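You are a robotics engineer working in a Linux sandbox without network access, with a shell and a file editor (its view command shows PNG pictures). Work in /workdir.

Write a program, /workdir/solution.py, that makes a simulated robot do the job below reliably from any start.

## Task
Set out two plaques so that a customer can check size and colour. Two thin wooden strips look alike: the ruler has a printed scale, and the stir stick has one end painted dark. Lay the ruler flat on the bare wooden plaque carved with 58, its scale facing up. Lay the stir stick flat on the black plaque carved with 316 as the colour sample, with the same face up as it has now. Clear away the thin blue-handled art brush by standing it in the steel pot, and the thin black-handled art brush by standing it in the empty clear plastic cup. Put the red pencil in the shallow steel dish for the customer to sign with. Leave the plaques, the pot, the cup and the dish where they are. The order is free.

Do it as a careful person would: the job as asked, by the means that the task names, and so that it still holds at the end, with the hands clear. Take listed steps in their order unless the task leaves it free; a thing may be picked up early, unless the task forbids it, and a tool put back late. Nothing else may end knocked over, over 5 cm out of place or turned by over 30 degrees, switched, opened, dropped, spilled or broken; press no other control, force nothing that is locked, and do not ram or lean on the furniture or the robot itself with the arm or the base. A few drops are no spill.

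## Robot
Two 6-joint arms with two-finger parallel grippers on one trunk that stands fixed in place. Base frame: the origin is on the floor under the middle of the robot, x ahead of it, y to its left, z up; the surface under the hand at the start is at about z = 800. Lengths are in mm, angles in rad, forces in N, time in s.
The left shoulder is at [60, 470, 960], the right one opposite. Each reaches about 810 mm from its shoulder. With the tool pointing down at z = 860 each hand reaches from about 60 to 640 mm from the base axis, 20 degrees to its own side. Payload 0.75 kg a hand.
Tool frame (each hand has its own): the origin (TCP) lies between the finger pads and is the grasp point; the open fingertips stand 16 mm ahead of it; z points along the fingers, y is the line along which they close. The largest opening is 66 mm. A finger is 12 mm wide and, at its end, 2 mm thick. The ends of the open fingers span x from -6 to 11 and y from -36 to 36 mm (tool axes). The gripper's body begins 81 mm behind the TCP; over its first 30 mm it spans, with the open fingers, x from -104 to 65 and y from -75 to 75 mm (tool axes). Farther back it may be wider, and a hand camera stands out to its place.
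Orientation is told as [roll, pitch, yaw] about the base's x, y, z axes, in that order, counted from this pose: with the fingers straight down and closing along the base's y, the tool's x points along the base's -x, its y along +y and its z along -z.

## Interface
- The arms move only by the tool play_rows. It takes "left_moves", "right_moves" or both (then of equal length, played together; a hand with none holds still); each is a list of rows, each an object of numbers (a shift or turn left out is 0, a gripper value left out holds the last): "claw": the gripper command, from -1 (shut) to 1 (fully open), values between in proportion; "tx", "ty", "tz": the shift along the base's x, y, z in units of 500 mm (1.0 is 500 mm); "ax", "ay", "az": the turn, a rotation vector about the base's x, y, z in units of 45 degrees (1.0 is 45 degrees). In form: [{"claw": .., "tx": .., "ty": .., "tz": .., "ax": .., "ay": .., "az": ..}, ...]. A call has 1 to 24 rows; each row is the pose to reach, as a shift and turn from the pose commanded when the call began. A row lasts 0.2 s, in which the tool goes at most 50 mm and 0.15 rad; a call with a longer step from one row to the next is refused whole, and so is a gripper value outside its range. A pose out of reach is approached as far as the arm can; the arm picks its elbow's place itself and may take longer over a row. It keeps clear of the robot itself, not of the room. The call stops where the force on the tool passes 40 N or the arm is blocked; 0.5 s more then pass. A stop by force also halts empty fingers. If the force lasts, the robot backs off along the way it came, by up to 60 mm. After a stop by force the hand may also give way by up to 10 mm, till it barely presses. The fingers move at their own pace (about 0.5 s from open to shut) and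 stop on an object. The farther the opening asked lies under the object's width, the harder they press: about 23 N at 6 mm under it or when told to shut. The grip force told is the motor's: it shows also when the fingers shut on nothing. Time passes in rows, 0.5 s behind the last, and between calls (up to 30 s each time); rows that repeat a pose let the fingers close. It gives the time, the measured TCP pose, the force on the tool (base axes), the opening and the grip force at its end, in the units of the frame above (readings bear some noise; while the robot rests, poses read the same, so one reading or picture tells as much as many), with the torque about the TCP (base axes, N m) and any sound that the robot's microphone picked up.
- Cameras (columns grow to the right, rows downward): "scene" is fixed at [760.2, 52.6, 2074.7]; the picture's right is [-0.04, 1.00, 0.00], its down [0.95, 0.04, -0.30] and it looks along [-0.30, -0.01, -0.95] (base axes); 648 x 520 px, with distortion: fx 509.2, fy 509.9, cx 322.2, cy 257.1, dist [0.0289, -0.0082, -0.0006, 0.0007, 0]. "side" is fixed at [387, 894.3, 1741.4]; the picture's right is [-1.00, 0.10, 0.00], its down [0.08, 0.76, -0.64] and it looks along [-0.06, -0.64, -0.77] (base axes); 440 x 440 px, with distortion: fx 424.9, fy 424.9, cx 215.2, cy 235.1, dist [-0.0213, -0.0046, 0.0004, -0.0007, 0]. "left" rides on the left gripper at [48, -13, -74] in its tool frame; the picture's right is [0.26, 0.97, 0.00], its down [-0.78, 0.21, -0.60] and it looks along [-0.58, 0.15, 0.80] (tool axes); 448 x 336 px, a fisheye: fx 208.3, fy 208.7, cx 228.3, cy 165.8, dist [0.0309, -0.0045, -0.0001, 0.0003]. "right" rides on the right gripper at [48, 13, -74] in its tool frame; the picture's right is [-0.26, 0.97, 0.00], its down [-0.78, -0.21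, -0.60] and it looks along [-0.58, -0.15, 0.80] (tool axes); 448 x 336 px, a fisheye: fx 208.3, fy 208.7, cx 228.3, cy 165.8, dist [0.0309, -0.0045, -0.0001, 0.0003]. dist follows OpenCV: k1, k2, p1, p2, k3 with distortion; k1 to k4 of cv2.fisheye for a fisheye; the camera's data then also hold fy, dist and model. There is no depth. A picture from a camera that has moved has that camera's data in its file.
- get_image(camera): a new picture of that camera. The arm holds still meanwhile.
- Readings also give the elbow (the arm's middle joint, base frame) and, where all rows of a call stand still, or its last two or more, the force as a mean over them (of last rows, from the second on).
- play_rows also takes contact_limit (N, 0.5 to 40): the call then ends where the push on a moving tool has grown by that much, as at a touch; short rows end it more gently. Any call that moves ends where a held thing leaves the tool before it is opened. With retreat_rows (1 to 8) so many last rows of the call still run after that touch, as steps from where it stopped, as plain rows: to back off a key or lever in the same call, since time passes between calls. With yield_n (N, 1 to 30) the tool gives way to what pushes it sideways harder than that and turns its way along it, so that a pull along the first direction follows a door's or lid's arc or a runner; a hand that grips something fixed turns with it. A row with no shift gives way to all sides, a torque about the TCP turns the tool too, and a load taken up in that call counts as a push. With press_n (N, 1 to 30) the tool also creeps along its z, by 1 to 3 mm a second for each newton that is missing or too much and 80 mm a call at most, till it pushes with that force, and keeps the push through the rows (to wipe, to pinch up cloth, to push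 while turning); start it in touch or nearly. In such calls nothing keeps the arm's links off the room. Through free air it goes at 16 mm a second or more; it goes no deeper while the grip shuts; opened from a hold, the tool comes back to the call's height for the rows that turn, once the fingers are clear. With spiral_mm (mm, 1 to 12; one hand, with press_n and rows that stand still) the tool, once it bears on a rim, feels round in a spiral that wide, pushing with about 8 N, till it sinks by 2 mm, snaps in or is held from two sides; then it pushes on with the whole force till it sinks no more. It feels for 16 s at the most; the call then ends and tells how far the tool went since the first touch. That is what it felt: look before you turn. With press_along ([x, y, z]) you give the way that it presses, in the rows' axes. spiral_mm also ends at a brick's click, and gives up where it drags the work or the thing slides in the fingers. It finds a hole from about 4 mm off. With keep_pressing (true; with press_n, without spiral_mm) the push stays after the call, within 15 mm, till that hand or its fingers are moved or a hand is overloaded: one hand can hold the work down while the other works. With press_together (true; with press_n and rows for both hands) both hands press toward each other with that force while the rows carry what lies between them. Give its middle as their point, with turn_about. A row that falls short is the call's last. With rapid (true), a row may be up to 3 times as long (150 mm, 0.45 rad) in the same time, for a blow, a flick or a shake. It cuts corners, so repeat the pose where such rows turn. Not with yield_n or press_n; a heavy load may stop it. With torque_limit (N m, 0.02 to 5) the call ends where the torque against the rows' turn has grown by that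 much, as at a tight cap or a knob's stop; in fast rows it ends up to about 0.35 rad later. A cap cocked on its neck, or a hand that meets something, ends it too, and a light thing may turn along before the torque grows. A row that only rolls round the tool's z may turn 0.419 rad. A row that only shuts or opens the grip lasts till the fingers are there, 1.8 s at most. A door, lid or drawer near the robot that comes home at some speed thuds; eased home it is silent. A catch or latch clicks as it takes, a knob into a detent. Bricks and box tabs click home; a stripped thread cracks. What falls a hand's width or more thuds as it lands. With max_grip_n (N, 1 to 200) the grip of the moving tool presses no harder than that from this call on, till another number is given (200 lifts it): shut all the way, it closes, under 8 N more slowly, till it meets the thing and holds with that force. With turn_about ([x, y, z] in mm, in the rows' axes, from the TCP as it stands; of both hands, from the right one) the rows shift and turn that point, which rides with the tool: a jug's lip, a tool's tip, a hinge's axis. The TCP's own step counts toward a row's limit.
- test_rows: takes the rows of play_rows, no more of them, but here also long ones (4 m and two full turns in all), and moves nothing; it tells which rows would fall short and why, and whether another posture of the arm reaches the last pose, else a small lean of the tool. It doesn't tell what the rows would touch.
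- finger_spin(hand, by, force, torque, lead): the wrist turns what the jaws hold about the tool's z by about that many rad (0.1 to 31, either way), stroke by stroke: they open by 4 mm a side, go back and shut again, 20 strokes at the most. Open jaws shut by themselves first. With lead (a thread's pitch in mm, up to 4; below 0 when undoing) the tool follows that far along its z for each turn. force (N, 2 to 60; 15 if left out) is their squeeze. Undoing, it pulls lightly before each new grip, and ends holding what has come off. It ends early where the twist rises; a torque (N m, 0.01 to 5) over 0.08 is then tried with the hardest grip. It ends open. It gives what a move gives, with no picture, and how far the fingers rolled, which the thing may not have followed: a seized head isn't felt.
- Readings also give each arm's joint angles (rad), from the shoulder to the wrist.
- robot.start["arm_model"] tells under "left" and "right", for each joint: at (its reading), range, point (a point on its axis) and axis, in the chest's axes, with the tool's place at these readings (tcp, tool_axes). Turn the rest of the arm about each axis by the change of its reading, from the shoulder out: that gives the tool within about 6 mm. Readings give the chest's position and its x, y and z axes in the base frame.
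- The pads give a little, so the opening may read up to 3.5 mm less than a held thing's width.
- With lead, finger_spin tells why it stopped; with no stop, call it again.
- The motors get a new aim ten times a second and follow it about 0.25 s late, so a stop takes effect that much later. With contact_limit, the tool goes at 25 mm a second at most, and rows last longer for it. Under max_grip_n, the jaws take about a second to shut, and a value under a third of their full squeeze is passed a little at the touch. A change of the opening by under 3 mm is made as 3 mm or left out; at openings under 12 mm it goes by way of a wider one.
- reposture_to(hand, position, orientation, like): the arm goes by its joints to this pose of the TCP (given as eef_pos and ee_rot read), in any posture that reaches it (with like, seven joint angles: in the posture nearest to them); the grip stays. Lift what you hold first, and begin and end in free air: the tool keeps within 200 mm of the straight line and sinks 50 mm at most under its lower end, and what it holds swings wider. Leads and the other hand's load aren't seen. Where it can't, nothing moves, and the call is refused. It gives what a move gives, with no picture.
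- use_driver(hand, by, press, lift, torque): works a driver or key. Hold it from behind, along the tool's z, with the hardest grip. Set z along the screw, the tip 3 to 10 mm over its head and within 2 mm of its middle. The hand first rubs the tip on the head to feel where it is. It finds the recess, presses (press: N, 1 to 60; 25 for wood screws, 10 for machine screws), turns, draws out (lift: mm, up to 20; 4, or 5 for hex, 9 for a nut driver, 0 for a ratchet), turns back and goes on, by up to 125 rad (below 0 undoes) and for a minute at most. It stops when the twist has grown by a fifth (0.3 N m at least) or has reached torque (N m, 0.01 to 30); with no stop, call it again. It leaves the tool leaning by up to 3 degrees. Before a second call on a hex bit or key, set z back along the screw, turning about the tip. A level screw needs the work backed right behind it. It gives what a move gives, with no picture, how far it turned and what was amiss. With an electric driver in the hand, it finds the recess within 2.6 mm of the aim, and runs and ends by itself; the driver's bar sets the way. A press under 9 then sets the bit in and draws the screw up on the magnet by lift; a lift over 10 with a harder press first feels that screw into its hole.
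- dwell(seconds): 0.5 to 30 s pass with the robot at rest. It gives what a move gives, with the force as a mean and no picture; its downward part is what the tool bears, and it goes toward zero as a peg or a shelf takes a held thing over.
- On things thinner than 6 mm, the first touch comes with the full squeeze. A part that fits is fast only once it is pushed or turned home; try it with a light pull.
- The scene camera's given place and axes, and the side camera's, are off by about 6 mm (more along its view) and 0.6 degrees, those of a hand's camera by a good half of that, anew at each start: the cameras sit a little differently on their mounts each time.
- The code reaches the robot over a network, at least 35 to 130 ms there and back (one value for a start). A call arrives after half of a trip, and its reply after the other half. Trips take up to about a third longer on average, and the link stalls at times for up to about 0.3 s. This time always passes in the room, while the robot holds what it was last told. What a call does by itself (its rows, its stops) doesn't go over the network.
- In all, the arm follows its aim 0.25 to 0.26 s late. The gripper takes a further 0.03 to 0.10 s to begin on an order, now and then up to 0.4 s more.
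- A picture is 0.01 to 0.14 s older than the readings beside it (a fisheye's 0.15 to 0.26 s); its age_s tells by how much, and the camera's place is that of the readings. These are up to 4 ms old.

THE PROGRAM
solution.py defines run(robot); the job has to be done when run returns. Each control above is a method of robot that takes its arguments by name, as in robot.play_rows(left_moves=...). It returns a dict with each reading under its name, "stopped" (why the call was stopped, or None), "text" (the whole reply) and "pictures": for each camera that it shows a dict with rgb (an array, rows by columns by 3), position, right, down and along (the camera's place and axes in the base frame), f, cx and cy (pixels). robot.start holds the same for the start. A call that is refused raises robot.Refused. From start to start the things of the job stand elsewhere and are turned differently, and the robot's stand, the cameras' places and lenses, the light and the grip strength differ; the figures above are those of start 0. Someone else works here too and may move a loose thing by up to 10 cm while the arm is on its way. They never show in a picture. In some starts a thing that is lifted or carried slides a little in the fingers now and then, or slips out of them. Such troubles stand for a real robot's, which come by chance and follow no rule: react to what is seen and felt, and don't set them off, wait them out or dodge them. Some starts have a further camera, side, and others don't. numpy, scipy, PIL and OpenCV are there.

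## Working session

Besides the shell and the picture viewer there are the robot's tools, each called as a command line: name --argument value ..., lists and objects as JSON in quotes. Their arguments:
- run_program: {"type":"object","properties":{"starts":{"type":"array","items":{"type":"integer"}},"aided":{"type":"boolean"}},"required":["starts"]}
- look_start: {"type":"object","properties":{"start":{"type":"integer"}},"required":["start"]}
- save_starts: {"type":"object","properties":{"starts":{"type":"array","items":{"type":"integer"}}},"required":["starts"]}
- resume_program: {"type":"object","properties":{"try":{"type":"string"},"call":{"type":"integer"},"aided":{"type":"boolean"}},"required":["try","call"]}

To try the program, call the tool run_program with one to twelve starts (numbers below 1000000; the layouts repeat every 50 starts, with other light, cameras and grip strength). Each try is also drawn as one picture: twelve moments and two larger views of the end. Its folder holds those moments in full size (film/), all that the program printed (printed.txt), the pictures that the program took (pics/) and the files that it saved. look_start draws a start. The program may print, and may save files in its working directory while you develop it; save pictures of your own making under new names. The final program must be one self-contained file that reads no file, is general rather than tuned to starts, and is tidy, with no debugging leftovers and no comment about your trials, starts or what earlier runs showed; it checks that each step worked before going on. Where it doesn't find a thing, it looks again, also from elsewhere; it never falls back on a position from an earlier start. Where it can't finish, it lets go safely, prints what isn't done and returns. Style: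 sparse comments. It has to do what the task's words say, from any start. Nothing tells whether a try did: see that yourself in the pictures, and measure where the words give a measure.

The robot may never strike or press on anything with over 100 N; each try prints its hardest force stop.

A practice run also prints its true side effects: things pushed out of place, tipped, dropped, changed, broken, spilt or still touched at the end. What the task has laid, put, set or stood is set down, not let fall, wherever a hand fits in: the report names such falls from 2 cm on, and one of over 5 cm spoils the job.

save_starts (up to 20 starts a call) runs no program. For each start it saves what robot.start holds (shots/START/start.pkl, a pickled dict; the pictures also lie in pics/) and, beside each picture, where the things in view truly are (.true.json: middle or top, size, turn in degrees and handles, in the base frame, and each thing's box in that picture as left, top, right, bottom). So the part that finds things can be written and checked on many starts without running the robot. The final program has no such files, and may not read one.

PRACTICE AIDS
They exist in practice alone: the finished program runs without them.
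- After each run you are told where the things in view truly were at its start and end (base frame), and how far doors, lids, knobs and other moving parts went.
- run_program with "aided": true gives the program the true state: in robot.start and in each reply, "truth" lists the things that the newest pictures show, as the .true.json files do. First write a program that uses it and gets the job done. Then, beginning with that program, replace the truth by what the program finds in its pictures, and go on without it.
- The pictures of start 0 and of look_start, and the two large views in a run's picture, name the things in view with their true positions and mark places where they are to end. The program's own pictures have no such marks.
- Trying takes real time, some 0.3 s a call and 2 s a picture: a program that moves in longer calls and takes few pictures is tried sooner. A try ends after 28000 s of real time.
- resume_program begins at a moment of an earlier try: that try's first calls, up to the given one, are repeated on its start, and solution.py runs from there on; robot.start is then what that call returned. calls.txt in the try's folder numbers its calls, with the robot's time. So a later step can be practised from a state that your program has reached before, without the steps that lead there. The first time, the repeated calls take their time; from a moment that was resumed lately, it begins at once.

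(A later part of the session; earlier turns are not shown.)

```bash
cd /workdir; ls; ls runs | tail -20; wc -l src/*.py; cut -c1-220 runs/027_start150/log.txt | head -150
```

```text
dev
pics
runs
shots
solution.py
src
start0
view
024_start151
024_start160
025_start152
025_start154
026_start151
026_start162
026_start169
027_start128
027_start138
027_start150
027_start153
027_start155
027_start156
027_start157
027_start158
027_start159
027_start161
027_start163
027_start164
replay
  234 src/a_geometry.py
  243 src/b_things.py
  196 src/c_search.py
  356 src/d_world.py
  322 src/e_plan.py
  114 src/f_arm.py
  307 src/g_job.py
 1772 total
[0] ALIGN left True [ 0.7 -1.7  2.9]
[0] ALIGN right True [ 2.7 -1.3  1.2]
[1]  move l  [ 105.  225. 1100.] err [ 0.7 -1.1 -2.9] [ 0.  -0.1  0.2] F [3.0, -10.9, 8.1] o 66.1 t 3.1
[2]  move r  [ 105. -225. 1100.] err [ 1.8 -0.6 -2. ] [-0.2 -0.1  0.2] F [3.0, 10.2, 7.8] o 66.1 t 6.1
[3] look scene  
[3] FOUND {'bare plaque': [0.94, 677.3, -357.36, 1.52], 'black plaque': [0.98, 608.41, 149.94, 1.57], 'ruler': [1.0, 442.36, -379.62, 1.41], 'stir stick': [0.96, 472.46, 180.05, 4.71], 'pencil': [1.0, 320.12, 120.12, 1.2
[3] FOUND dish [0.83, 370.0, 512.5, 0.0]
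[3] FOUND pot [0.83, 467.5, -17.5, 0.0]
[3] FOUND cup [0.88, 350.0, -145.0, 0.0]
[3] look scene barepla:56/56 blackbr:39/39 e:9/9 blackpl:51/51 bluebru:36/36 e:9/9 cup:35/41 dish:30/35 nearedg:57/57 pencil:24/24 e:6/6 pot:19/21 ruler:60/60 e:10/10 sideedg:31/31 stirsti:47/47 e:4/4 
[3] SURVEY ruler [  4. -12.] stir st [  1. -11.] bare pl [  4. -11.] black p [  1. -10.] blue br [ -0. -10.] black b [  4. -14.] pencil [  1. -12.] pot [  2. -12.] cup [  2. -12.] dish [ -2. -12.] shares
[3] PICK ruler>bare plaque right cost 4 spot 0 pitch 0 flip 1 goal [ 0.  10.  30.1] carry
[5]  move r  [ 441. -381. 1020.] err [-1.5  1.8 -0.3] [0.  0.3 0. ] F [-12.9, -2.8, -4.0] o 50.0 t 15.3
[6] look right barepla:34/34 blackbr:50/50 e:6/6 fingers:38/40 nearedg:28/28 ruler:73/73 e:5/5 sideedg:11/11  dr [ 3.3 -8.9  0.2][ 1.1  0.7 -2.2]
[7]  move r  [ 439. -378.  916.] err [-1.5  0.9  1.5] [ 0.1 -0.  -0.4] F [2.0, -0.1, 5.3] o 50.0 t 16.9
[8] look right barepla:20/20 blackbr:49/49 e:3/3 fingers:40/40 nearedg:23/23 ruler:79/79 e:5/5 sideedg:13/13  dr [-1.1 -1.8  0.2][ 0.2 -0.1 -0.1]
[9]  move r  [ 440. -378.  851.] err [0.8 0.5 0.2] [-0.1 -0.3 -0. ] F [2.0, -0.2, 6.4] o 50.0 t 19.1
[10]  move r  [ 440. -378.  827.] err [-1.7 -0.1 -1.3] [ 0.1 -0.1  0.5] F [-2.1, -0.2, 4.2] o 50.0 t 20.4
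[11]  move r  [ 440. -378.  827.] err [-0.1  0.9 -0. ] [ 0.2  0.1 -0.3] F [-10.9, -4.0, 0.2] o 50.0 t 21.3
[12] look right blackbr:23/26 fingers:40/40 nearedg:11/11 ruler:73/73 e:5/5 sideedg:16/16  dr [ 0.5 -0.   0.5][ 0. -0. -0.]
[12] PRINT True
[13]  move r  [ 440. -378.  818.] err [ 0.3 -0.2  1.2] [-0.  -0.1  0.2] F [2.6, 1.3, 6.4] o 50.0 t 23.0
[14]  press [437.5, -367.7, 815.5] [1.8, 0.0, 15.2] 50.4 24.4
[15]  press [437.2, -367.7, 815.6] [1.2, 1.1, 7.0] 50.0 25.8
[15]  touched [ 0.1 -0.6  0. ]
[16]  press [436.9, -367.7, 815.6] [-2.4, 0.7, 7.7] 32.9 28.2
[16]  jaws 0 -> 32.9 26.7 [ 439.3 -378.9  816.3] 
[17]  move r  [ 439. -379.  851.] err [-1.2 -0.7 -1.3] [-0.2  0.2  0.3] F [1.1, 0.6, -9.2] o 32.9 t 30.2
[18] look right barepla:5/5 blackbr:35/35 nearedg:11/11 ruler:55/55 e:5/5 sideedg:12/12  dr [-0.2 -0.3 -0.7][0.  0.  0.1] grip [-1.1 -0.   0.2][0.  0.5 0.2] est-true [  2.3 -10.8  -0.8] tilt 0/0 yaw 83/-98.0
[18] DELIVER ruler>bare plaque right cost 4 spot 0 pitch -1 flip 1 goal [-20.   10.   27.3] carry
[19]  move r  [ 660. -380.  878.] err [ 3.5 -1.1  1.6] [ 0.2  0.1 -0.5] F [-4.9, -0.3, 2.1] o 32.9 t 33.4
[20] look right barepla:34/34 ruler:53/55 sideedg:6/6  dr [-0.2  1.2 -0.2][ 0.3  0.  -0.1] grip [-1.6 -0.   0.8][-0.3  0.3  0.3] est-true [  2.9 -11.9  -2.6] tilt 0/14 yaw 86/-95.0
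[21] look scene barepla:39/39 blackbr:29/29 e:6/6 blackpl:51/51 bluebru:36/36 e:9/9 cup:36/41 dish:31/35 nearedg:49/49 pencil:24/24 e:6/6 pot:19/21 sideedg:31/31 stirsti:47/47 e:4/4 
[22]  move r  [ 660. -379.  858.] err [-3.2 -1.6 -6.7] [-0.1  0.5 -0. ] F [8.7, 2.4, 3.0] o 32.9 t 35.1
[23]  move r  [ 660. -379.  858.] err [ 0.7 -0.8  2.7] [ 0.  -0.2 -0. ] F [-2.7, -0.7, 1.8] o 32.9 t 36.1
[24]  move r  [ 660. -379.  844.] err [0.6 0.1 2.2] [ 0.1 -0.4  0. ] F [4.0, -0.2, 4.8] o 32.9 t 37.3
[25]  jaws 45 -> 44.8 0.0 [ 659.9 -378.5  845.5] 
[26]  move r  [ 648. -378.  894.] err [-0.2 -0.8  0.9] [-0.1 -0.  -0.1] F [26.6, 5.1, -2.6] o 44.8 t 41.1
[28]  move r  [ 105. -225. 1100.] err [1.4 3.2 1. ] [-0.4  0.3  0.3] F [1.3, 11.8, 4.7] o 65.8 t 47.6
[29] look scene barepla:56/56 blackbr:39/39 e:9/9 blackpl:51/51 bluebru:36/36 e:9/9 cup:34/41 dish:30/35 nearedg:56/56 pencil:24/24 e:6/6 pot:19/22 sideedg:31/31 stirsti:47/47 e:4/4 
[29] FOUND {'ruler': [0.5, 676.4, -369.09, 1.52]}
[29] look scene barepla:56/56 blackbr:39/39 e:9/9 blackpl:51/51 bluebru:36/36 e:9/9 cup:34/41 dish:30/35 nearedg:56/56 pencil:24/24 e:6/6 pot:19/22 sideedg:31/31 stirsti:47/47 e:4/4 
[29] SURVEY ruler* [  3. -12.] stir st [  0. -10.] bare pl [  3. -11.] black p [  0. -10.] blue br [-0. -8.] black b [  3. -11.] pencil [  1. -10.] pot [  2. -10.] cup [  1. -10.] dish [ -1. -10.] shares 0.96 0.91
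[29] PICK stir stick>black plaque left cost 5 spot -15 pitch 0 flip 1 goal [20.  10.  26.5] carry
[31]  move l  [ 470.  199. 1020.] err [ 0.2  1.1 -0.3] [-0.1  0.1 -0.3] F [-17.3, 11.0, -5.5] o 43.0 t 54.9
[32] look left blackpl:49/49 bluebru:54/54 e:6/6 dish:25/31 fingers:33/40 nearedg:23/23 pencil:41/41 e:6/6 stirsti:69/69 e:4/4  dl [ 0.1 -8.1 -0.8][ 2.5 -2.  -2.4]
[33]  move l  [470. 200. 916.] err [-2.5 -0.4  0.2] [ 0.1  0.  -0. ] F [3.0, -3.2, 6.1] o 43.0 t 56.6
[34] look left blackpl:27/27 bluebru:41/41 e:3/3 dish:20/20 fingers:39/40 nearedg:19/19 pencil:39/39 e:3/3 stirsti:72/72 e:4/4  dl [ 0.1 -0.1  0.2][-0.1 -0.1 -0. ]
[35]  move l  [470. 200. 851.] err [ 0.1 -0.1  2. ] [-0.  -0.1  0.4] F [3.4, -2.8, 5.1] o 43.0 t 58.8
[36]  move l  [470. 200. 827.] err [-0.7  0.9 -0.2] [-0.  -0.   0.2] F [4.0, -2.7, 5.4] o 43.0 t 60.0
[37] look left blackpl:10/10 bluebru:29/29 fingers:40/40 nearedg:5/5 pencil:17/19 e:1/3 stirsti:67/67 e:4/4  dl [ 0.9 -0.5 -0. ][-0.  -0.1 -0.1]
[38]  move l  [470. 199. 818.] err [-1.5 -0.3  0.9] [ 0.   0.  -0.3] F [4.3, -2.3, 5.8] o 43.0 t 61.4
[39]  press [469.3, 207.9, 817.2] [-2.0, 1.7, 14.2] 42.0 62.8
[40]  press [469.1, 207.9, 817.3] [-5.3, 3.5, 7.0] 42.3 64.2
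[40]  touched [-1.  -0.3 -0. ]
[41]  press [469.6, 208.0, 817.3] [-3.5, 2.2, 4.3] 25.9 65.6
[41]  jaws 0 -> 25.9 26.9 [469.3 199.2 816.3] 
[42]  move l  [469. 199. 851.] err [-0.7 -0.2 -1.9] [-0.   0.4 -0.2] F [0.5, 0.6, -8.2] o 25.9 t 67.8
[43] look left blackpl:13/13 bluebru:32/32 nearedg:10/10 pencil:15/25 e:2/3 stirsti:39/39 e:3/3  dl [ 0.  -0.1 -0.6][ 0.  0. -0.] grip [ 0.3  0.  -0.4][-0.   0.1 -0.2] est-true [  0.2 -10.2   0.1] tilt 0/1 yaw -90/-90.0
[43] DELIVER stir stick>black plaque left cost 4 spot -15 pitch -0 flip 1 goal [20.  10.  26.5] carry
[44] TEXT stopped in row 5 (left hand): the held thing left the tool; the commanded pose is now the measured one
[44] SETBACK the stir stick slipped out of the fingers
[45]  move l  [450. 211. 989.] err [-1.6  0.8  4. ] [-0.4 -0.1  0.3] F [-1.2, 0.4, -8.7] o 0.0 t 72.9
[47]  move l  [ 105.  225. 1100.] err [ 1.5  0.3 -0.2] [-0.3  0.2 -0.5] F [2.3, -10.8, 5.1] o 66.1 t 79.2
[48] look scene barepla:56/56 blackbr:39/39 e:9/9 blackpl:51/51 bluebru:2/35 e:1/8 cup:35/41 dish:31/35 nearedg:57/57 pencil:24/24 e:6/6 pot:20/22 sideedg:31/31 stirsti:4/46 e:0/4 
[48] FOUND {'stir stick': [0.99, 426.06, 191.41, 4.97]}
[48] SEAT stir stick 802.2 [-14.5   0.    0. ]
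[48] look scene barepla:56/56 blackbr:39/39 e:9/9 blackpl:51/51 bluebru:2/26 e:1/6 cup:35/41 dish:31/35 nearedg:57/57 pencil:24/24 e:6/6 pot:20/22 sideedg:31/31 stirsti:49/50 e:7/7 
[48] FOUND {'blue brush': [0.98, 405.26, 169.0, 1.94]}
[48] look scene barepla:56/56 blackbr:39/39 e:9/9 blackpl:51/51 bluebru:29/29 e:6/6 cup:35/41 dish:31/35 nearedg:57/57 pencil:24/24 e:6/6 pot:20/22 sideedg:31/31 stirsti:50/50 e:7/7 
[48] SURVEY ruler* [  3. -12.] stir st [ 0. -9.] bare pl [  3. -11.] black p [  0. -10.] blue br [ 1. -7.] black b [  3. -10.] pencil [ 0. -9.] pot [ 2. -9.] cup [ 1. -9.] dish [-2. -9.] shares 0.96 0.88 0.00 0.01 0.65 0
[48] PICK stir stick>black plaque left cost 15 spot -45 pitch 15 flip 1 goal [ 0.   0.  26.5] carry
[50]  move l  [417. 243. 918.] err [-5.5  0.9  2.2] [-0.1  0.1 -0.1] F [-10.7, 4.4, 1.8] o 43.0 t 94.0
[51] look left blackpl:18/18 bluebru:50/50 e:6/6 dish:12/22 fingers:39/40 nearedg:36/37 pencil:44/44 e:6/6 stirsti:54/54 e:2/2  dl [-0.5 -1.6 -0.1][-0.2 -0.2  0.1]
[52]  move l  [417. 242. 853.] err [ 0.9 -0.4  0.1] [ 0.1 -0.1  0. ] F [2.8, -1.4, 7.0] o 43.0 t 96.2
[53]  move l  [417. 242. 829.] err [ 1.6 -1.1 -0.3] [-0.  -0.1 -0.1] F [2.2, -2.3, 5.4] o 43.0 t 97.4
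[54]  move l  [417. 242. 829.] err [ 1.4 -0.8 -0.4] [-0.   0.   0.1] F [11.9, -5.5, -6.4] o 43.0 t 98.5
[55]  move l  [417. 242. 829.] err [0.9 0.3 0.2] [-0.   0.   0.2] F [14.6, -6.1, -5.9] o 43.0 t 99.5
[56] look left bluebru:34/34 e:3/3 fingers:40/40 nearedg:25/25 pencil:38/38 e:3/3 stirsti:49/62 e:3/4  dl [ 1.4 -0.2  0.9][ 0.  -0.1 -0. ]
[57]  move l  [419. 242. 819.] err [-2.   1.3  2.8] [-0.3 -0.3 -0. ] F [1.0, 1.8, 12.0] o 42.3 t 101.5
[58]  press [420.0, 251.6, 825.5] [3.6, -0.4, 8.9] 42.3 102.9
[58]  touched [-2.   1.4  4.3]
[59]  press [419.3, 252.2, 824.1] [1.2, 0.1, 5.2] 0.0 104.7
[59]  jaws 0 -> 0.0 19.2 [416.1 244.5 820.7] 
[59] SETBACK the fingers did not get hold of the stir stick
[60]  move l  [416. 244. 881.] err [0.1 0.2 0.1] [ 0.2 -0.1  0.4] F [-0.7, 0.7, -9.6] o 0.0 t 107.3
[62]  move l  [ 105.  225. 1100.] err [ 0.1  1.2 -0.2] [ 0.2 -0.3  0. ] F [2.2, -10.2, 4.2] o 66.1 t 114.4
[63] look scene barepla:56/56 blackbr:39/39 e:9/9 blackpl:51/51 bluebru:32/32 e:8/8 cup:35/41 dish:31/35 nearedg:56/57 pencil:24/24 e:6/6 pot:20/21 sideedg:31/31 stirsti:7/50 e:5/7 
[63] FOUND {'stir stick': [1.01, 416.86, 190.82, 5.03]}
[63] SEAT stir stick 802.2 [-14.5   0.    0. ]
[63] look scene barepla:56/56 blackbr:39/39 e:9/9 blackpl:51/51 bluebru:23/23 e:6/6 cup:35/41 dish:31/35 nearedg:57/57 pencil:24/24 e:6/6 pot:20/22 sideedg:31/31 stirsti:49/50 e:7/7 
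[63] SURVEY ruler* [  2. -12.] stir st [-1. -9.] bare pl [  2. -11.] black p [  0. -10.] blue br [ 1. -6.] black b [  3. -10.] pencil [ 0. -8.] pot [ 2. -9.] cup [ 1. -9.] dish [-1. -8.] shares 0.97 0.91 0.00 0.01
[63] PICK pencil>dish left cost 0 spot -12 pitch 0 flip 0 goal [-21.5  37.3  36.6] carry
[64]  move l  [318. 116. 916.] err [-3.9  0.4 -0.6] [ 0.2  0.1 -0.2] F [-9.6, 11.5, -0.7] o 25.9 t 126.3
[65] look left blackpl:10/10 bluebru:0/12 dish:6/6 fingers:36/40 nearedg:17/17 pencil:41/41 e:5/5 stirsti:32/42 e:6/8  dl [ 2.3 -2.5 -1.1][0.3 0.3 0. ]
[66]  move l  [319. 116. 851.] err [ 2.5 -1.   0.7] [-0.1 -0.1  0.3] F [1.7, -2.8, 6.4] o 25.9 t 128.5
[67]  move l  [319. 116. 827.] err [-1.7 -0.2  0.5] [-0.3 -0.3 -0.1] F [3.2, -1.7, 5.6] o 25.9 t 129.7
[68]  move l  [319. 116. 827.] err [ 0.9 -0.1 -0.1] [ 0.  -0.  -0.2] F [-9.3, 10.7, 1.5] o 25.9 t 130.7
[69] look left bluebru:6/14 fingers:40/40 nearedg:7/7 pencil:37/48 e:6/6 stirsti:5/20 e:1/4  dl [-0.2  0.  -0.5][-0.  -0.1  0.1]
[70]  move l  [318. 116. 818.] err [-1.3 -0.3 -0.5] [0.2 0.1 0.3] F [2.3, -1.7, 6.2] o 25.9 t 132.3
[71]  press [316.0, 125.8, 817.6] [3.1, -2.8, 16.3] 25.5 133.7
[72]  press [315.9, 125.9, 817.6] [1.2, 0.5, 7.1] 25.5 135.1
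[72]  touched [-1.2 -0.6 -1. ]
[73]  press [316.2, 125.9, 817.6] [4.1, -5.2, 5.3] 5.9 136.5
[73]  jaws 0 -> 5.9 26.8 [317.5 115.5 815.3] 
[74]  move l  [318. 115. 850.] err [-0.4 -0.4  2.7] [ 0.2  0.1 -0.1] F [1.0, 0.6, -9.5] o 5.9 t 138.5
[75] look left blackpl:0/1 bluebru:0/8 nearedg:4/4 pencil:15/15 e:3/3 stirsti:9/19  dl [0.6 0.4 1.2][-0.  -0.1  0.1] grip [-0.1 -0.  -0.3][ 0.4  0.3 -0. ] est-true [ 1.7 -7.7  1. ] tilt -0/1 yaw 72/72.0
[75] DELIVER pencil>dish left cost 0 spot -13 pitch 0 flip 0 goal [-21.5  37.3  36.6] carry
[76]  move l  [356. 539. 904.] err [-1.4 -0.9 -3.3] [ 0.  -0.3 -0.3] F [14.3, 0.9, -3.7] o 5.6 t 143.4
[77] look left dish:33/41 nearedg:3/3 pencil:15/15 e:3/3  dl [-1.2  0.3  1.9][-0.2  0.2 -0. ] grip [-0.1 -0.  -0.2][0.2 0.3 0. ] est-true [-1.1 -7.1  1.3] tilt 18/28 yaw 120/119.0
[78] look scene barepla:56/56 blackbr:39/39 e:9/9 blackpl:51/51 bluebru:23/23 e:6/6 cup:35/41 dish:26/26 nearedg:50/50 pot:20/22 sideedg:31/31 stirsti:49/50 e:7/7 
[79]  move l  [357. 539. 870.] err [-1.9  2.7  2.1] [0.1 0.2 0.1] F [2.2, -0.4, 7.0] o 5.6 t 145.2
[80]  move l  [357. 539. 870.] err [-1.1  0.1 -1. ] [0.  0.1 0. ] F [3.7, 1.7, 5.2] o 5.6 t 146.2
[81] look left dish:29/29 pencil:15/15 e:3/3  dl [-0.1  0.7  0.4][ 0. -0.  0.] grip [-0.   0.   0.1][-0.2  0.1  0.1] est-true [-0.9 -6.2  1.6] tilt 19/28 yaw 120/120.0
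[82] look scene barepla:56/56 blackbr:39/39 e:9/9 blackpl:51/51 bluebru:23/23 e:6/6 cup:35/41 dish:23/23 nearedg:50/50 pot:20/22 sideedg:31/31 stirsti:49/50 e:7/7 
[83]  move l  [357. 539. 855.] err [ 0.3 -0.9 -0.1] [-0.1 -0.2  0.1] F [2.7, 0.9, 6.8] o 5.6 t 147.7
[84]  move l  [357. 539. 848.] err [ 0.7 -1.1  0.2] [-0.1 -0.2 -0.2] F [3.9, -0.3, 6.4] o 5.6 t 148.7
[85]  jaws 27.0 -> 26.6 0.0 [356.4 538.7 847.7] 
[86]  move l  [364. 525. 895.] err [-0.6 -0.3  1. ] [ 0.2 -0.   0. ] F [-0.1, 1.2, -10.5] o 26.6 t 152.3
[88]  move l  [ 105.  225. 1100.] err [ 2.9  2.4 -1.4] [0.  0.1 0. ] F [1.6, -1.1, -8.0] o 66.1 t 159.8
[89] look scene barepla:56/56 blackbr:39/39 e:9/9 blackpl:51/51 bluebru:23/23 e:6/6 cup:33/41 dish:31/34 nearedg:57/57 pot:20/22 sideedg:31/31 stirsti:49/50 e:7/7 
[89] FOUND {'pencil': [1.0, 347.43, 560.11, 2.09]}
[89] SEAT pencil 841.0 [0. 0. 0.]
[89] look scene barepla:56/56 blackbr:39/39 e:9/9 blackpl:51/51 bluebru:23/23 e:6/6 cup:33/41 dish:31/34 nearedg:57/57 pencil:18/23 e:1/6 pot:20/22 sideedg:31/31 stirsti:49/50 e:7/7 
[89] SURVEY ruler* [  2. -12.] stir st [ 0. -9.] bare pl [  2. -11.] black p [  1. -10.] blue br [ 1. -6.] black b [ 3. -9.] pencil* [ 14. -10.] pot [ 2. -9.] cup [ 1. -8.] dish [-0. -8.] shares 0.95 0.90 1.00 1.00
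[89] PICK black brush>cup right cost 1 spot 15 pitch 0 flip 1 goal [ 11.9 -44.6 101. ] carry
[90]  move r  [ 333. -372.  916.] err [-1.9  4.9 -1. ] [-0.7  0.4 -0.2] F [-0.2, 1.1, 6.6] o 28.0 t 169.8
[91] look right barepla:27/27 blackbr:60/60 e:9/9 blackpl:7/7 cup:17/18 fingers:40/40 nearedg:13/13 stirsti:7/7  dr [ 0.8 -0.1 -0.8][ 0.3 -0.  -0.2]
[92]  move r  [ 334. -372.  851.] err [ 1.3 -3.8 -0.8] [ 0.1 -0.4 -0. ] F [0.8, 1.9, 7.0] o 28.0 t 172.1
[93]  move r  [ 334. -372.  851.] err [ 0.   0.7 -0.2] [-0.1  0.   0.1] F [-9.4, -4.7, 0.9] o 28.0 t 173.1
[94]  move r  [ 334. -372.  827.] err [ 0.8 -0.3  0.3] [ 0.  -0.3 -0.1] F [2.0, 1.5, 7.5] o 28.0 t 174.3
[95] look right barepla:5/5 blackbr:54/54 e:6/6 blackpl:3/3 cup:5/5 fingers:40/40 nearedg:7/7 stirsti:0/0  dr [ 0.1 -0.1  0.8][ 0.1  0.  -0. ]
[96]  move r  [ 334. -372.  818.] err [-1.7  1.   0.6] [ 0.  -0.  -0.1] F [0.7, 0.1, 5.9] o 28.0 t 175.7
[97]  press [331.1, -362.8, 815.6] [3.3, -1.0, 20.0] 28.3 177.1
[98]  press [330.7, -362.7, 815.7] [4.8, 1.2, 8.7] 27.6 178.5
[98]  touched [-1.2  1.2 -0.7]
[99]  press [330.2, -362.6, 815.8] [-2.0, -1.8, 7.2] 7.7 179.9
[99]  jaws 0 -> 7.7 26.8 [ 331.9 -370.4  815.7] 
[100]  move r  [ 332. -370.  851.] err [ 0.9  0.4 -1.3] [0.1 0.2 0.3] F [-0.4, 0.6, -11.0] o 7.7 t 181.7
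[101] look right barepla:11/11 blackbr:10/11 e:2/3 nearedg:9/9  dr [-0.   0.  -0.2][ 0.  0. -0.] grip [ 0.   0.  -0.1][-0.4  0.1  0. ] est-true [ 2.8 -8.  -1.1] tilt 0/0 yaw -100/-101.0
[101] DELIVER black brush>cup right cost 1 spot 14 pitch -0 flip 1 goal [ 11.9 -44.6 101. ] carry
[103]  move r  [ 363. -195. 1021.] err [-0.2 -1.5  1.4] [ 0.3 -0.2 -0.1] F [-8.1, -16.7, -3.3] o 7.7 t 188.5
[104] look right barepla:55/55 blackbr:10/11 e:2/3 cup:3/3 nearedg:15/15 sideedg:23/23  dr [-1.6 -1.  -1. ][ 0.2 -0.4  0.3] grip [ 0.2  0.  -0.2][-0.5  0.1  0. ] est-true [ 1.3 -8.7  0.4] tilt 55/54 yaw -76/-76.0
[105] look scene barepla:51/56 blackpl:51/51 bluebru:23/23 e:6/6 cup:22/24 dish:30/34 nearedg:52/53 pot:20/22 sideedg:31/31 stirsti:49/50 e:7/7 
[106]  move r  [ 363. -195. 1021.] err [-0.8  1.4 -0.9] [0.  0.  0.1] F [-9.4, -18.3, -3.1] o 7.7 t 190.2
[107]  move r  [ 361. -186.  959.] err [-1.4  0.8  1.5] [ 0.1 -0.2 -0.2] F [1.0, 1.7, 4.0] o 7.7 t 192.2
[108] look right barepla:65/65 blackbr:10/11 e:2/3 cup:2/2 nearedg:17/17 sideedg:12/12  dr [ 0.2 -0.5  0.3][-0. -0. -0.] grip [ 0.2  0.  -0.3][-0.6  0.2  0. ] est-true [ 1.3 -9.6 -0.5] tilt 55/54 yaw -75/-76.0
[109] look scene barepla:56/56 blackpl:51/51 bluebru:23/23 e:6/6 cup:18/20 dish:31/34 nearedg:51/52 pot:20/22 sideedg:31/31 stirsti:49/50 e:7/7 
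[110]  move r  [ 360. -182.  931.] err [ 0.8  1.  -1.2] [-0.4  0.1  0.1] F [1.5, 1.9, 4.3] o 7.7 t 194.0
[111]  move r  [ 359. -180.  918.] err [ 0.5  1.  -0.3] [ 0.2  0.1 -0.1] F [0.6, 1.5, 4.1] o 7.7 t 195.0
```

```bash
cd /workdir; cat src/g_job.py
```

```text
# ---------------------------------------------------------------- the job

TARGETS = {"ruler": "bare plaque", "stir stick": "black plaque", "pencil": "dish", "blue brush": "pot", "black brush": "cup"}
LOOKOUTS = [(hand, Pose([x, -y * side, 1090], DOWN)) for x, y in ((280, 400), (330, 150)) for hand, side in SIDE.items()]
MOST_SETBACKS, MOST_ROUNDS = 7, 40


class Job:
    def __init__(self, robot):
        self.robot = robot
        views = {hand: View(robot.start["pictures"][hand]) for hand in SIDE}
        self.world = World({hand: read_pose(robot.start, hand).inverse() @ view.pose for hand, view in views.items()})
        self.things = self.world.things
        self.targets = {self.things[name]: self.things[target] for name, target in TARGETS.items()}
        self.arms = {hand: Arm(robot, self.world, hand) for hand in SIDE}
        self.planner = Planner(self.world)
        self.top = None
        self.last_seen, self.taken_at = {}, {}
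        self.practised, self.in_place, self.handled, self.sought = set(), set(), set(), set()
        for hand, view in views.items():
            self.world.align(hand, view)

    # ------------------------------------------------------------ looking

    def picture(self, camera):
        view = View(self.robot.get_image(camera=camera)["pictures"][camera])
        if camera in SIDE:
            self.world.moved(camera, view.pose @ self.world.mounts[camera].inverse())
        return view

    def look(self, camera):
        return self.world.look(camera, self.picture(camera))

    def find(self, things, camera, view, top, shown, least=0.35):
        """Searches a picture for the things and checks their outlines; those that aren't there lose their pose."""
        found = top.long_things([thing for thing in things if not isinstance(thing, Vessel)], shown)
        found.update({thing.name: top.vessel(thing, shown) for thing in things if isinstance(thing, Vessel)})
        for thing in things:
            score, *place = found[thing.name]
            thing.pose, thing.settled = None, False
            if score > least:
                self.world.put(thing, place, self.world.seat(thing, place) if thing in self.handled else FLAT)
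        seen = self.world.look(camera, view) if things else None
        for thing in things:
            needed = 0.75 if camera in SIDE else 0.45 if found[thing.name][0] < 0.7 else 0.2
            if seen[thing.name].refutes(needed, 8):
                thing.pose = None

    def trace(self, thing, view):
        """Tells from what has changed since a thing was last seen whether it is in its place now, or where else."""
        target, now, laid, share = self.targets[thing], self.top.view, thing.settled, 0
        earlier, footprint = self.last_seen[thing]
        if target.pose:
            poses = target.pose @ target.resting_poses(thing)
            inner, outer = (now.changes(earlier, poses.place(thing.balls()[0][4:] * [1, width, 1])).mean(-1)
                            for width in (0.6, 1.4))
            share, resting = inner.max(), poses[(inner + outer).argmax()]
        if share < 0.6 or not laid or thing not in self.in_place:
            shown = np.maximum(now.changes(earlier, self.top.points(TABLE + 3)), footprint)
            self.find([thing], "scene", view, self.top, shown, 0.8 if laid and share >= 0.6 else 0.35)
        if share < 0.6 or thing.pose and not thing.settled and not target.holds(thing):
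            self.in_place.discard(thing)
            return
        self.in_place.add(thing)
        if laid or isinstance(thing, Rod) or self.planner.setbacks[thing] > 3:
            thing.pose, thing.settled = resting, True
        else:
            # A strip that fell onto its plaque is taken up again and laid down properly.
            self.world.put(thing, [*resting.p[:2], resting.yaw], Pose(resting.p * UP, np.eye(3)))

    def survey(self):
        """Brings what is known of every thing up to date, with the arms out of the scene camera's way."""
        self.park()
        world, view = self.world, self.picture("scene")
        seen = world.look("scene", view)
        self.top = TopView(world.true_view("scene", view))
        astray = [thing for thing in [*self.targets.values(), *self.targets]
                  if not is_there(seen, thing, 0.7 if thing in self.targets else 0.45)]
        for axis, name in enumerate(("near edge", "side edge")):
            border = None if self.things[name].pose else self.top.border(axis)
            if border:
                world.put(self.things[name], border[0])
                self.things[name].length = border[1]
        self.find([thing for thing in astray if thing not in self.last_seen], "scene", view, self.top, self.top.seen)
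        for thing in astray:
            if thing in self.last_seen:
                self.trace(thing, view)
        for thing in self.targets:
            if thing.pose and not thing.settled and thing.seat.p[2] < TABLE + 1:
                self.last_seen[thing] = view, thing.distance(self.top.points(TABLE + 3)) < 28
        if set(self.lost()) - self.sought:
            self.look_around()
        self.sought = set(self.lost())

    def lost(self):
        return [thing for thing in [*self.targets.values(), *self.targets] if not thing.pose]

    def find_from(self, hand, view, things):
        """Searches the table below a hand's camera, leaving out what other things cover."""
        top = TopView(self.world.true_view(hand, view))
        points, eye = top.points(TABLE).reshape(-1, 3), top.view.pose.p
        rays = unit(points - eye)
        shown = self.world.sight(hand, top.view)(points) & (rays[:, 2] < -0.55)
        for known in self.world.known():
            if known not in things:
                shown[shown] = np.isinf(known.crossing(eye, rays[shown]))
        self.find(things, hand, view, top, ndimage.binary_erosion(shown.reshape(top.seen.shape), iterations=2), 0.5)

    def look_around(self):
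        for hand, lookout in LOOKOUTS:
            if self.lost():
                self.travel(self.arms[hand], lookout, 66)
                view = self.picture(hand)
                self.world.look(hand, view)
                self.find_from(hand, view, self.lost())
                self.park()

    def confirm(self, hand, thing):
        view = self.picture(hand)
        state = self.world.state()
        self.world.loosen(thing.name, [2, 2, 0.005])
        if not is_there(self.world.look(hand, view), thing, 0.6):
            self.world.restore(state)
            if self.planner.setbacks[thing] and self.arms[hand].tool.p[2] > TABLE + HOVER / 2:
                self.find_from(hand, view, [thing])
            raise Setback(f"the {thing.name} is not where it was")
        return self.world.true_view(hand, view)

    def check_face(self, hand, thing, view):
        if thing.printed and thing.shows_print(view, self.world.sight(hand, view)) == thing.overturned:
            thing.overturned = not thing.overturned
            raise Setback(f"the {thing.name} lies with its scale {'down' if thing.overturned else 'up'}")

    def check_delivery(self, hand, target):
        thing, seen = self.world.held[hand], self.look(hand)
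        if target in self.targets.values():
            slid = isinstance(thing, Rod) and seen[thing.name, "ends"].refutes(0.25, 3)
            if slid or seen[thing.name].refutes(0.5, 6) or self.world.swing(hand) > 0.2:
                raise Setback(f"the {thing.name} has shifted in the fingers")
            if seen[target.name].refutes(0.35, 15) or self.look("scene")[target.name].refutes(0.35, 6):
                raise Setback(f"the {target.name} is not where it was")

    # ------------------------------------------------------------ moving

    def travel(self, arm, pose, opening=None):
        stops = self.planner.route(arm.hand, pose, max(arm.opening, opening or 0))
        arm.follow(stops, 28 if self.world.held[arm.hand] else 42, opening)

    def park(self):
        for hand, arm in self.arms.items():
            if not arm.is_at(PARKED[hand], 30) and not self.world.held[hand]:
                self.travel(arm, PARKED[hand], 66)

    def approach(self, plan, opening):
        """Comes down on a thing step by step, looking at it on the way, until the fingertips touch."""
        arm, thing = self.arms[plan.hand], plan.thing

        def above(height):
            return (thing.pose @ plan.grasp).shifted(height * UP)

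        if plan.hand not in self.practised:
            self.travel(arm, raised(plan.hand, above(0), TABLE + 220), jaw_gap(thing))
            self.confirm(plan.hand, thing)
            self.practised.add(plan.hand)
        self.travel(arm, raised(plan.hand, above(0), above(HOVER).p[2]), opening)
        self.confirm(plan.hand, thing)
        arm.settle(above(35), 4)
        for _ in range(3):
            arm.settle(above(11), 1.3)
            view = self.confirm(plan.hand, thing)
            if arm.is_at(above(11), 2.2):
                break
        self.check_face(plan.hand, thing, view)
        self.handled.add(thing)
        self.in_place.discard(thing)
        arm.touch(above(0))

    def drag(self, plan):
        arm = self.arms[plan.hand]
        self.approach(plan, 0)
        arm.follow(between(arm.tool, arm.tool.shifted(plan.entry), 10), step=4, push=LIGHT_PUSH)
        arm.slide(arm.tool.shifted(45 * UP), 10)

    def pick(self, plan):
        arm, thing = self.arms[plan.hand], plan.thing
        self.approach(plan, jaw_gap(thing))
        arm.grip()
        if not 0.45 * thing.width < arm.opening < thing.width + 4:
            raise Setback(f"the fingers did not get hold of the {thing.name}")
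        self.world.loosen(self.planner.bed(thing).name, [6, 6, 0.02])
        self.world.take(plan.hand, thing)
        self.taken_at[plan.hand] = arm.tool
        arm.slide(arm.tool.shifted(35 * UP), 10)
        self.look(plan.hand)

    def turn_over(self, plan):
        arm, thing = self.arms[plan.hand], plan.thing
        way = list(thing.pose @ somersault(thing, plan.grasp))
        self.pick(plan)
        with arm.loose_grip():
            arm.follow(way[:3])
        arm.follow(way[3:])
        thing.overturned = False
        self.let_go(arm)

    def deliver(self, plan):
        hand, thing, target = plan.hand, plan.thing, plan.target
        arm, world = self.arms[hand], self.world

        def on_way(share):
            return target.pose @ plan.goal.shifted(share * plan.entry) @ world.grip(hand).inverse()

        self.travel(arm, on_way(1))
        self.check_delivery(hand, target)
        if isinstance(target, Vessel):
            arm.settle(on_way(1), 3)
            arm.settle(on_way(0.4), 3)
            self.check_delivery(hand, target)
            arm.settle(on_way(0.12), 2, tries=3)
            arm.settle(on_way(0), 2.5, tries=2)
        else:
            arm.settle(on_way(0.4), 3)
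            arm.settle(on_way(0), 1.5, tries=3)
        thing.settled = target in self.targets.values()
        self.let_go(arm)

    def let_go(self, arm):
        thing, self.world.held[arm.hand] = self.world.held[arm.hand], None
        if not thing.settled:
            place = [*thing.pose.p[:2], thing.pose.yaw]
            self.world.put(thing, place, self.world.seat(thing, place))
        arm.set_opening(thing.width + (11 if isinstance(thing, Slab) else 20))
        arm.slide(arm.tool.shifted(-50 * arm.tool.R[:, 2]), 12)

    def put_back(self):
        """Lays what a hand still holds down where it was taken from, by a high way, as it may dangle."""
        for hand, arm in self.arms.items():
            if self.world.held[hand]:
                place = self.taken_at[hand]
                for pose in (raised(hand, arm.tool, TABLE + 290), raised(hand, place, TABLE + 290), place.shifted(35 * UP)):
                    self.travel(arm, pose)
                arm.settle(place.shifted(14 * UP), 3)
                arm.settle(place.shifted(2.5 * UP), 1.5, tries=3)
                self.let_go(arm)

    def back_off(self):
        """After a setback: frees the fingers of whatever they have caught, and lifts the hands."""
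        for hand, arm in self.arms.items():
            if arm.tool.p[2] < TABLE + 250:
                if not self.world.held[hand] and arm.opening > 2:
                    arm.set_opening(arm.opening + 10 * arm.squeezing)
                arm.slide(raised(hand, arm.tool, arm.tool.p[2] + 60), 10)

    # ------------------------------------------------------------ deciding

    def next_plan(self):
        planner = self.planner
        waiting = [thing for thing, target in self.targets.items()
                   if thing.pose and target.pose and not thing.settled and planner.setbacks[thing] < MOST_SETBACKS]
        plans = []
        for thing in sorted(waiting, key=lambda thing: planner.setbacks[thing] // 3):
            plans.append(planner.plan(thing, self.targets[thing], self.top))
            if plans[-1] and plans[-1].cost < 22:
                break
        return cheapest(plans)

    def carry(self, plan):
        self.pick(plan)
        onward = self.planner.onward(plan.hand, plan.target)
        if not onward:
            raise Setback(f"the {plan.thing.name} cannot be taken on as it lies in the fingers")
        self.deliver(onward)

    def work(self):
        for _ in range(MOST_ROUNDS):
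            plan = None
            try:
                self.put_back()
                self.survey()
                plan = self.next_plan()
                if not plan:
                    break
                {"carry": self.carry, "drag": self.drag, "turn": self.turn_over}[plan.means](plan)
            except (Setback, np.linalg.LinAlgError) as setback:
                print(f"Trying again: {setback}.")
                self.planner.setbacks[plan and plan.thing] += 1
                with contextlib.suppress(Setback):
                    self.back_off()

    def wind_up(self):
        for step in (self.put_back, self.back_off, self.park):
            with contextlib.suppress(Setback):
                step()


def is_there(seen, thing, share):
    outline, ends = seen[thing.name], seen[thing.name, "ends"]
    return outline.confirms(share - 0.15 * ends.confirms(0.8, 3), 8) and not ends.refutes(0.25, 3)


def run(robot):
    job = Job(robot)
    job.work()
    job.wind_up()
    for thing, target in job.targets.items():
        if thing not in job.in_place or thing.overturned:
            print(f"Not done: the {thing.name} is not in its place at the {target.name}.")
```

```bash
cd /workdir; cut -c1-200 runs/027_start150/log.txt | sed -n '150,400p' | grep -v "look left\|look right" | cut -c1-170 | grep -v " move " | head -120
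```

```text
[112]  jaws 28.8 -> 28.7 0.0 [ 359.5 -179.1  917.3] 
[115] look scene barepla:56/56 blackpl:51/51 bluebru:23/23 e:6/6 cup:32/39 dish:31/34 nearedg:58/58 pot:20/22 sideedg:31/31 stirsti:49/50 e:7/7 
[115] FOUND {'black brush': [0.72, 336.72, -160.86, 4.61]}
[115] look scene barepla:56/56 blackpl:51/51 bluebru:23/23 e:6/6 cup:33/41 dish:30/34 nearedg:58/58 pot:20/22 sideedg:31/31 stirsti:49/50 e:7/7 
[115] SURVEY ruler* [  1. -12.] stir st [ 0. -9.] bare pl [  2. -11.] black p [  1. -10.] blue br [ 1. -6.] black b* [ -2. -14.] pencil* [ 14. -10.] pot [ 2. -9.] cup [ 1
[115] PICK stir stick>black plaque left cost 28 spot 60 pitch -15 flip 1 goal [ 0. 10. 24.] carry
[124]  press [440.4, 139.8, 825.5] [7.2, -5.5, 8.6] 42.7 224.1
[124]  touched [-2.  -1.2  3.2]
[125]  press [440.2, 140.5, 823.7] [-2.5, 1.2, 5.4] 0.0 225.5
[125]  jaws 0 -> 0.0 21.0 [441.5 132.  821. ] 
[125] SETBACK the fingers did not get hold of the stir stick
[129] look scene barepla:56/56 blackpl:51/51 bluebru:8/23 e:3/6 cup:31/39 dish:30/34 nearedg:58/58 pot:20/22 sideedg:31/31 stirsti:17/50 e:4/7 
[129] FOUND {'stir stick': [0.99, 409.15, 186.88, 4.97]}
[129] SEAT stir stick 802.2 [-14.5   0.    0. ]
[129] look scene barepla:56/56 blackpl:51/51 bluebru:6/14 e:3/6 cup:31/39 dish:30/34 nearedg:58/58 pot:20/22 sideedg:31/31 stirsti:47/47 e:4/4 
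[129] FOUND {'blue brush': [0.88, 393.07, 168.76, 1.88]}
[129] look scene barepla:56/56 blackpl:51/51 bluebru:23/23 e:9/9 cup:31/39 dish:30/34 nearedg:58/58 pot:20/22 sideedg:31/31 stirsti:47/47 e:4/4 
[129] SURVEY ruler* [  1. -22.] stir st [ 0. -9.] bare pl [  1. -11.] black p [  1. -10.] blue br [ 1. -6.] black b* [ -3. -14.] pencil* [ 13. -13.] pot [ 2. -9.] cup [ 1
[129] PICK stir stick>black plaque left cost 33 spot -120 pitch -15 flip 1 goal [ 0.  10.  26.5] carry
[136] SETBACK the stir stick is not where it was
[137]  jaws 43.0 -> 43.0 0.0 [381.7 303.1 829.8] 
[141] look scene barepla:56/56 blackpl:51/51 bluebru:23/23 e:9/9 cup:33/39 dish:30/34 nearedg:58/58 pot:20/22 sideedg:31/31 stirsti:47/47 e:4/4 
[141] SURVEY ruler* [  0. -22.] stir st [ 0. -9.] bare pl [  1. -11.] black p [  1. -10.] blue br [ 1. -6.] black b* [ -1. -18.] pencil* [ 13. -13.] pot [ 2. -9.] cup [ 1
[141] PICK stir stick>black plaque left cost 31 spot -120 pitch 15 flip 0 goal [ 0.  0. 24.] carry
[149]  press [385.1, 315.2, 826.8] [-1.7, 3.6, 12.5] 42.3 283.8
[149]  touched [ 1.  -0.5  3.8]
[150]  press [384.8, 314.4, 825.6] [3.9, 0.7, 4.4] 0.0 285.2
[150]  jaws 0 -> 0.0 19.5 [381.5 307.5 822.2] 
[150] SETBACK the fingers did not get hold of the stir stick
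[153] look scene barepla:56/56 blackpl:51/51 bluebru:8/23 e:4/9 cup:34/39 dish:30/34 nearedg:58/58 pot:20/22 sideedg:31/31 stirsti:17/48 e:1/5 
[153] FOUND {'stir stick': [0.96, 400.99, 183.03, 5.03]}
[153] SEAT stir stick 802.2 [-14.5   0.    0. ]
[153] look scene barepla:56/56 blackpl:51/51 bluebru:8/23 e:4/9 cup:34/39 dish:30/34 nearedg:58/58 pot:20/22 sideedg:31/31 stirsti:46/46 e:4/4 
[153] FOUND {'blue brush': [0.88, 391.46, 165.62, 1.88]}
[153] look scene barepla:56/56 blackpl:51/51 bluebru:23/23 e:9/9 cup:34/39 dish:30/34 nearedg:58/58 pot:20/22 sideedg:31/31 stirsti:46/46 e:4/4 
[153] SURVEY ruler* [ 2. -2.] stir st [-0. -9.] bare pl [  1. -11.] black p [  0. -10.] blue br [ 1. -8.] black b* [ -1. -18.] pencil* [ 12. -13.] pot [ 2. -9.] cup [ 1. 
[153] PICK stir stick>black plaque left cost 32 spot -90 pitch 15 flip 0 goal [ 0. 10. 24.] carry
[160]  press [383.3, 282.7, 826.8] [-2.1, 3.3, 8.5] 42.3 307.6
[160]  touched [ 0.3 -0.5  3.6]
[161]  press [382.9, 282.6, 825.6] [-3.6, 2.5, 3.4] 0.0 309.0
[161]  jaws 0 -> 0.0 18.5 [379.8 274.8 822. ] 
[161] SETBACK the fingers did not get hold of the stir stick
[164] look scene barepla:56/56 blackpl:51/51 bluebru:8/23 e:3/9 cup:31/39 dish:30/34 nearedg:58/58 pot:20/22 sideedg:31/31 stirsti:18/47 e:2/4 
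[164] FOUND {'stir stick': [0.95, 394.37, 182.1, 5.08]}
[164] SEAT stir stick 802.2 [-14.5   0.    0. ]
[164] look scene barepla:56/56 blackpl:51/51 bluebru:8/22 e:3/9 cup:31/39 dish:30/34 nearedg:58/58 pot:20/22 sideedg:31/31 stirsti:46/46 e:4/4 
[164] FOUND {'blue brush': [0.87, 382.52, 165.6, 1.94]}
[164] look scene barepla:56/56 blackpl:51/51 bluebru:23/23 e:9/9 cup:31/39 dish:30/34 nearedg:58/58 pot:20/22 sideedg:31/31 stirsti:46/46 e:4/4 
[164] SURVEY ruler* [ 2. -2.] stir st [ 1. -9.] bare pl [  1. -11.] black p [  0. -10.] blue br [ 0. -7.] black b* [ -3. -14.] pencil* [ 12. -13.] pot [ 2. -9.] cup [ 1. 
[164] PICK stir stick>black plaque left cost 35 spot -105 pitch 15 flip 1 goal [ 0.  0. 24.] carry
[173]  press [365.1, 300.1, 824.9] [1.4, 1.7, 7.6] 42.3 336.9
[173]  touched [-0.1  0.8  4.6]
[174]  press [363.9, 299.4, 824.2] [2.2, 0.7, 5.5] 0.0 338.3
[174]  jaws 0 -> 0.0 20.4 [360.1 292.7 821.6] 
[174] SETBACK the fingers did not get hold of the stir stick
[178] look scene barepla:56/56 blackpl:51/51 bluebru:6/26 e:3/9 cup:34/39 dish:30/34 nearedg:58/58 pot:20/22 sideedg:31/31 stirsti:14/46 e:3/4 
[178] FOUND {'stir stick': [0.98, 392.93, 178.87, 5.08]}
[178] SEAT stir stick 800.0 [0. 0. 0.]
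[178] look scene barepla:56/56 blackpl:51/51 bluebru:6/23 e:3/9 cup:34/39 dish:30/34 nearedg:58/58 pot:20/22 sideedg:31/31 stirsti:31/31 e:5/5 
[178] FOUND {'blue brush': [0.93, 377.03, 162.7, 1.99]}
[178] look scene barepla:56/56 blackpl:51/51 bluebru:25/25 e:9/9 cup:34/39 dish:30/34 nearedg:58/58 pot:20/22 sideedg:31/31 stirsti:35/35 e:5/5 
[178] SURVEY ruler* [  0. -21.] stir st [-0. -8.] bare pl [  1. -11.] black p [  0. -10.] blue br [-1. -5.] black b* [ -3. -14.] pencil* [ 12. -13.] pot [ 2. -9.] cup [ 1
[178] cpu 75.974230702
```

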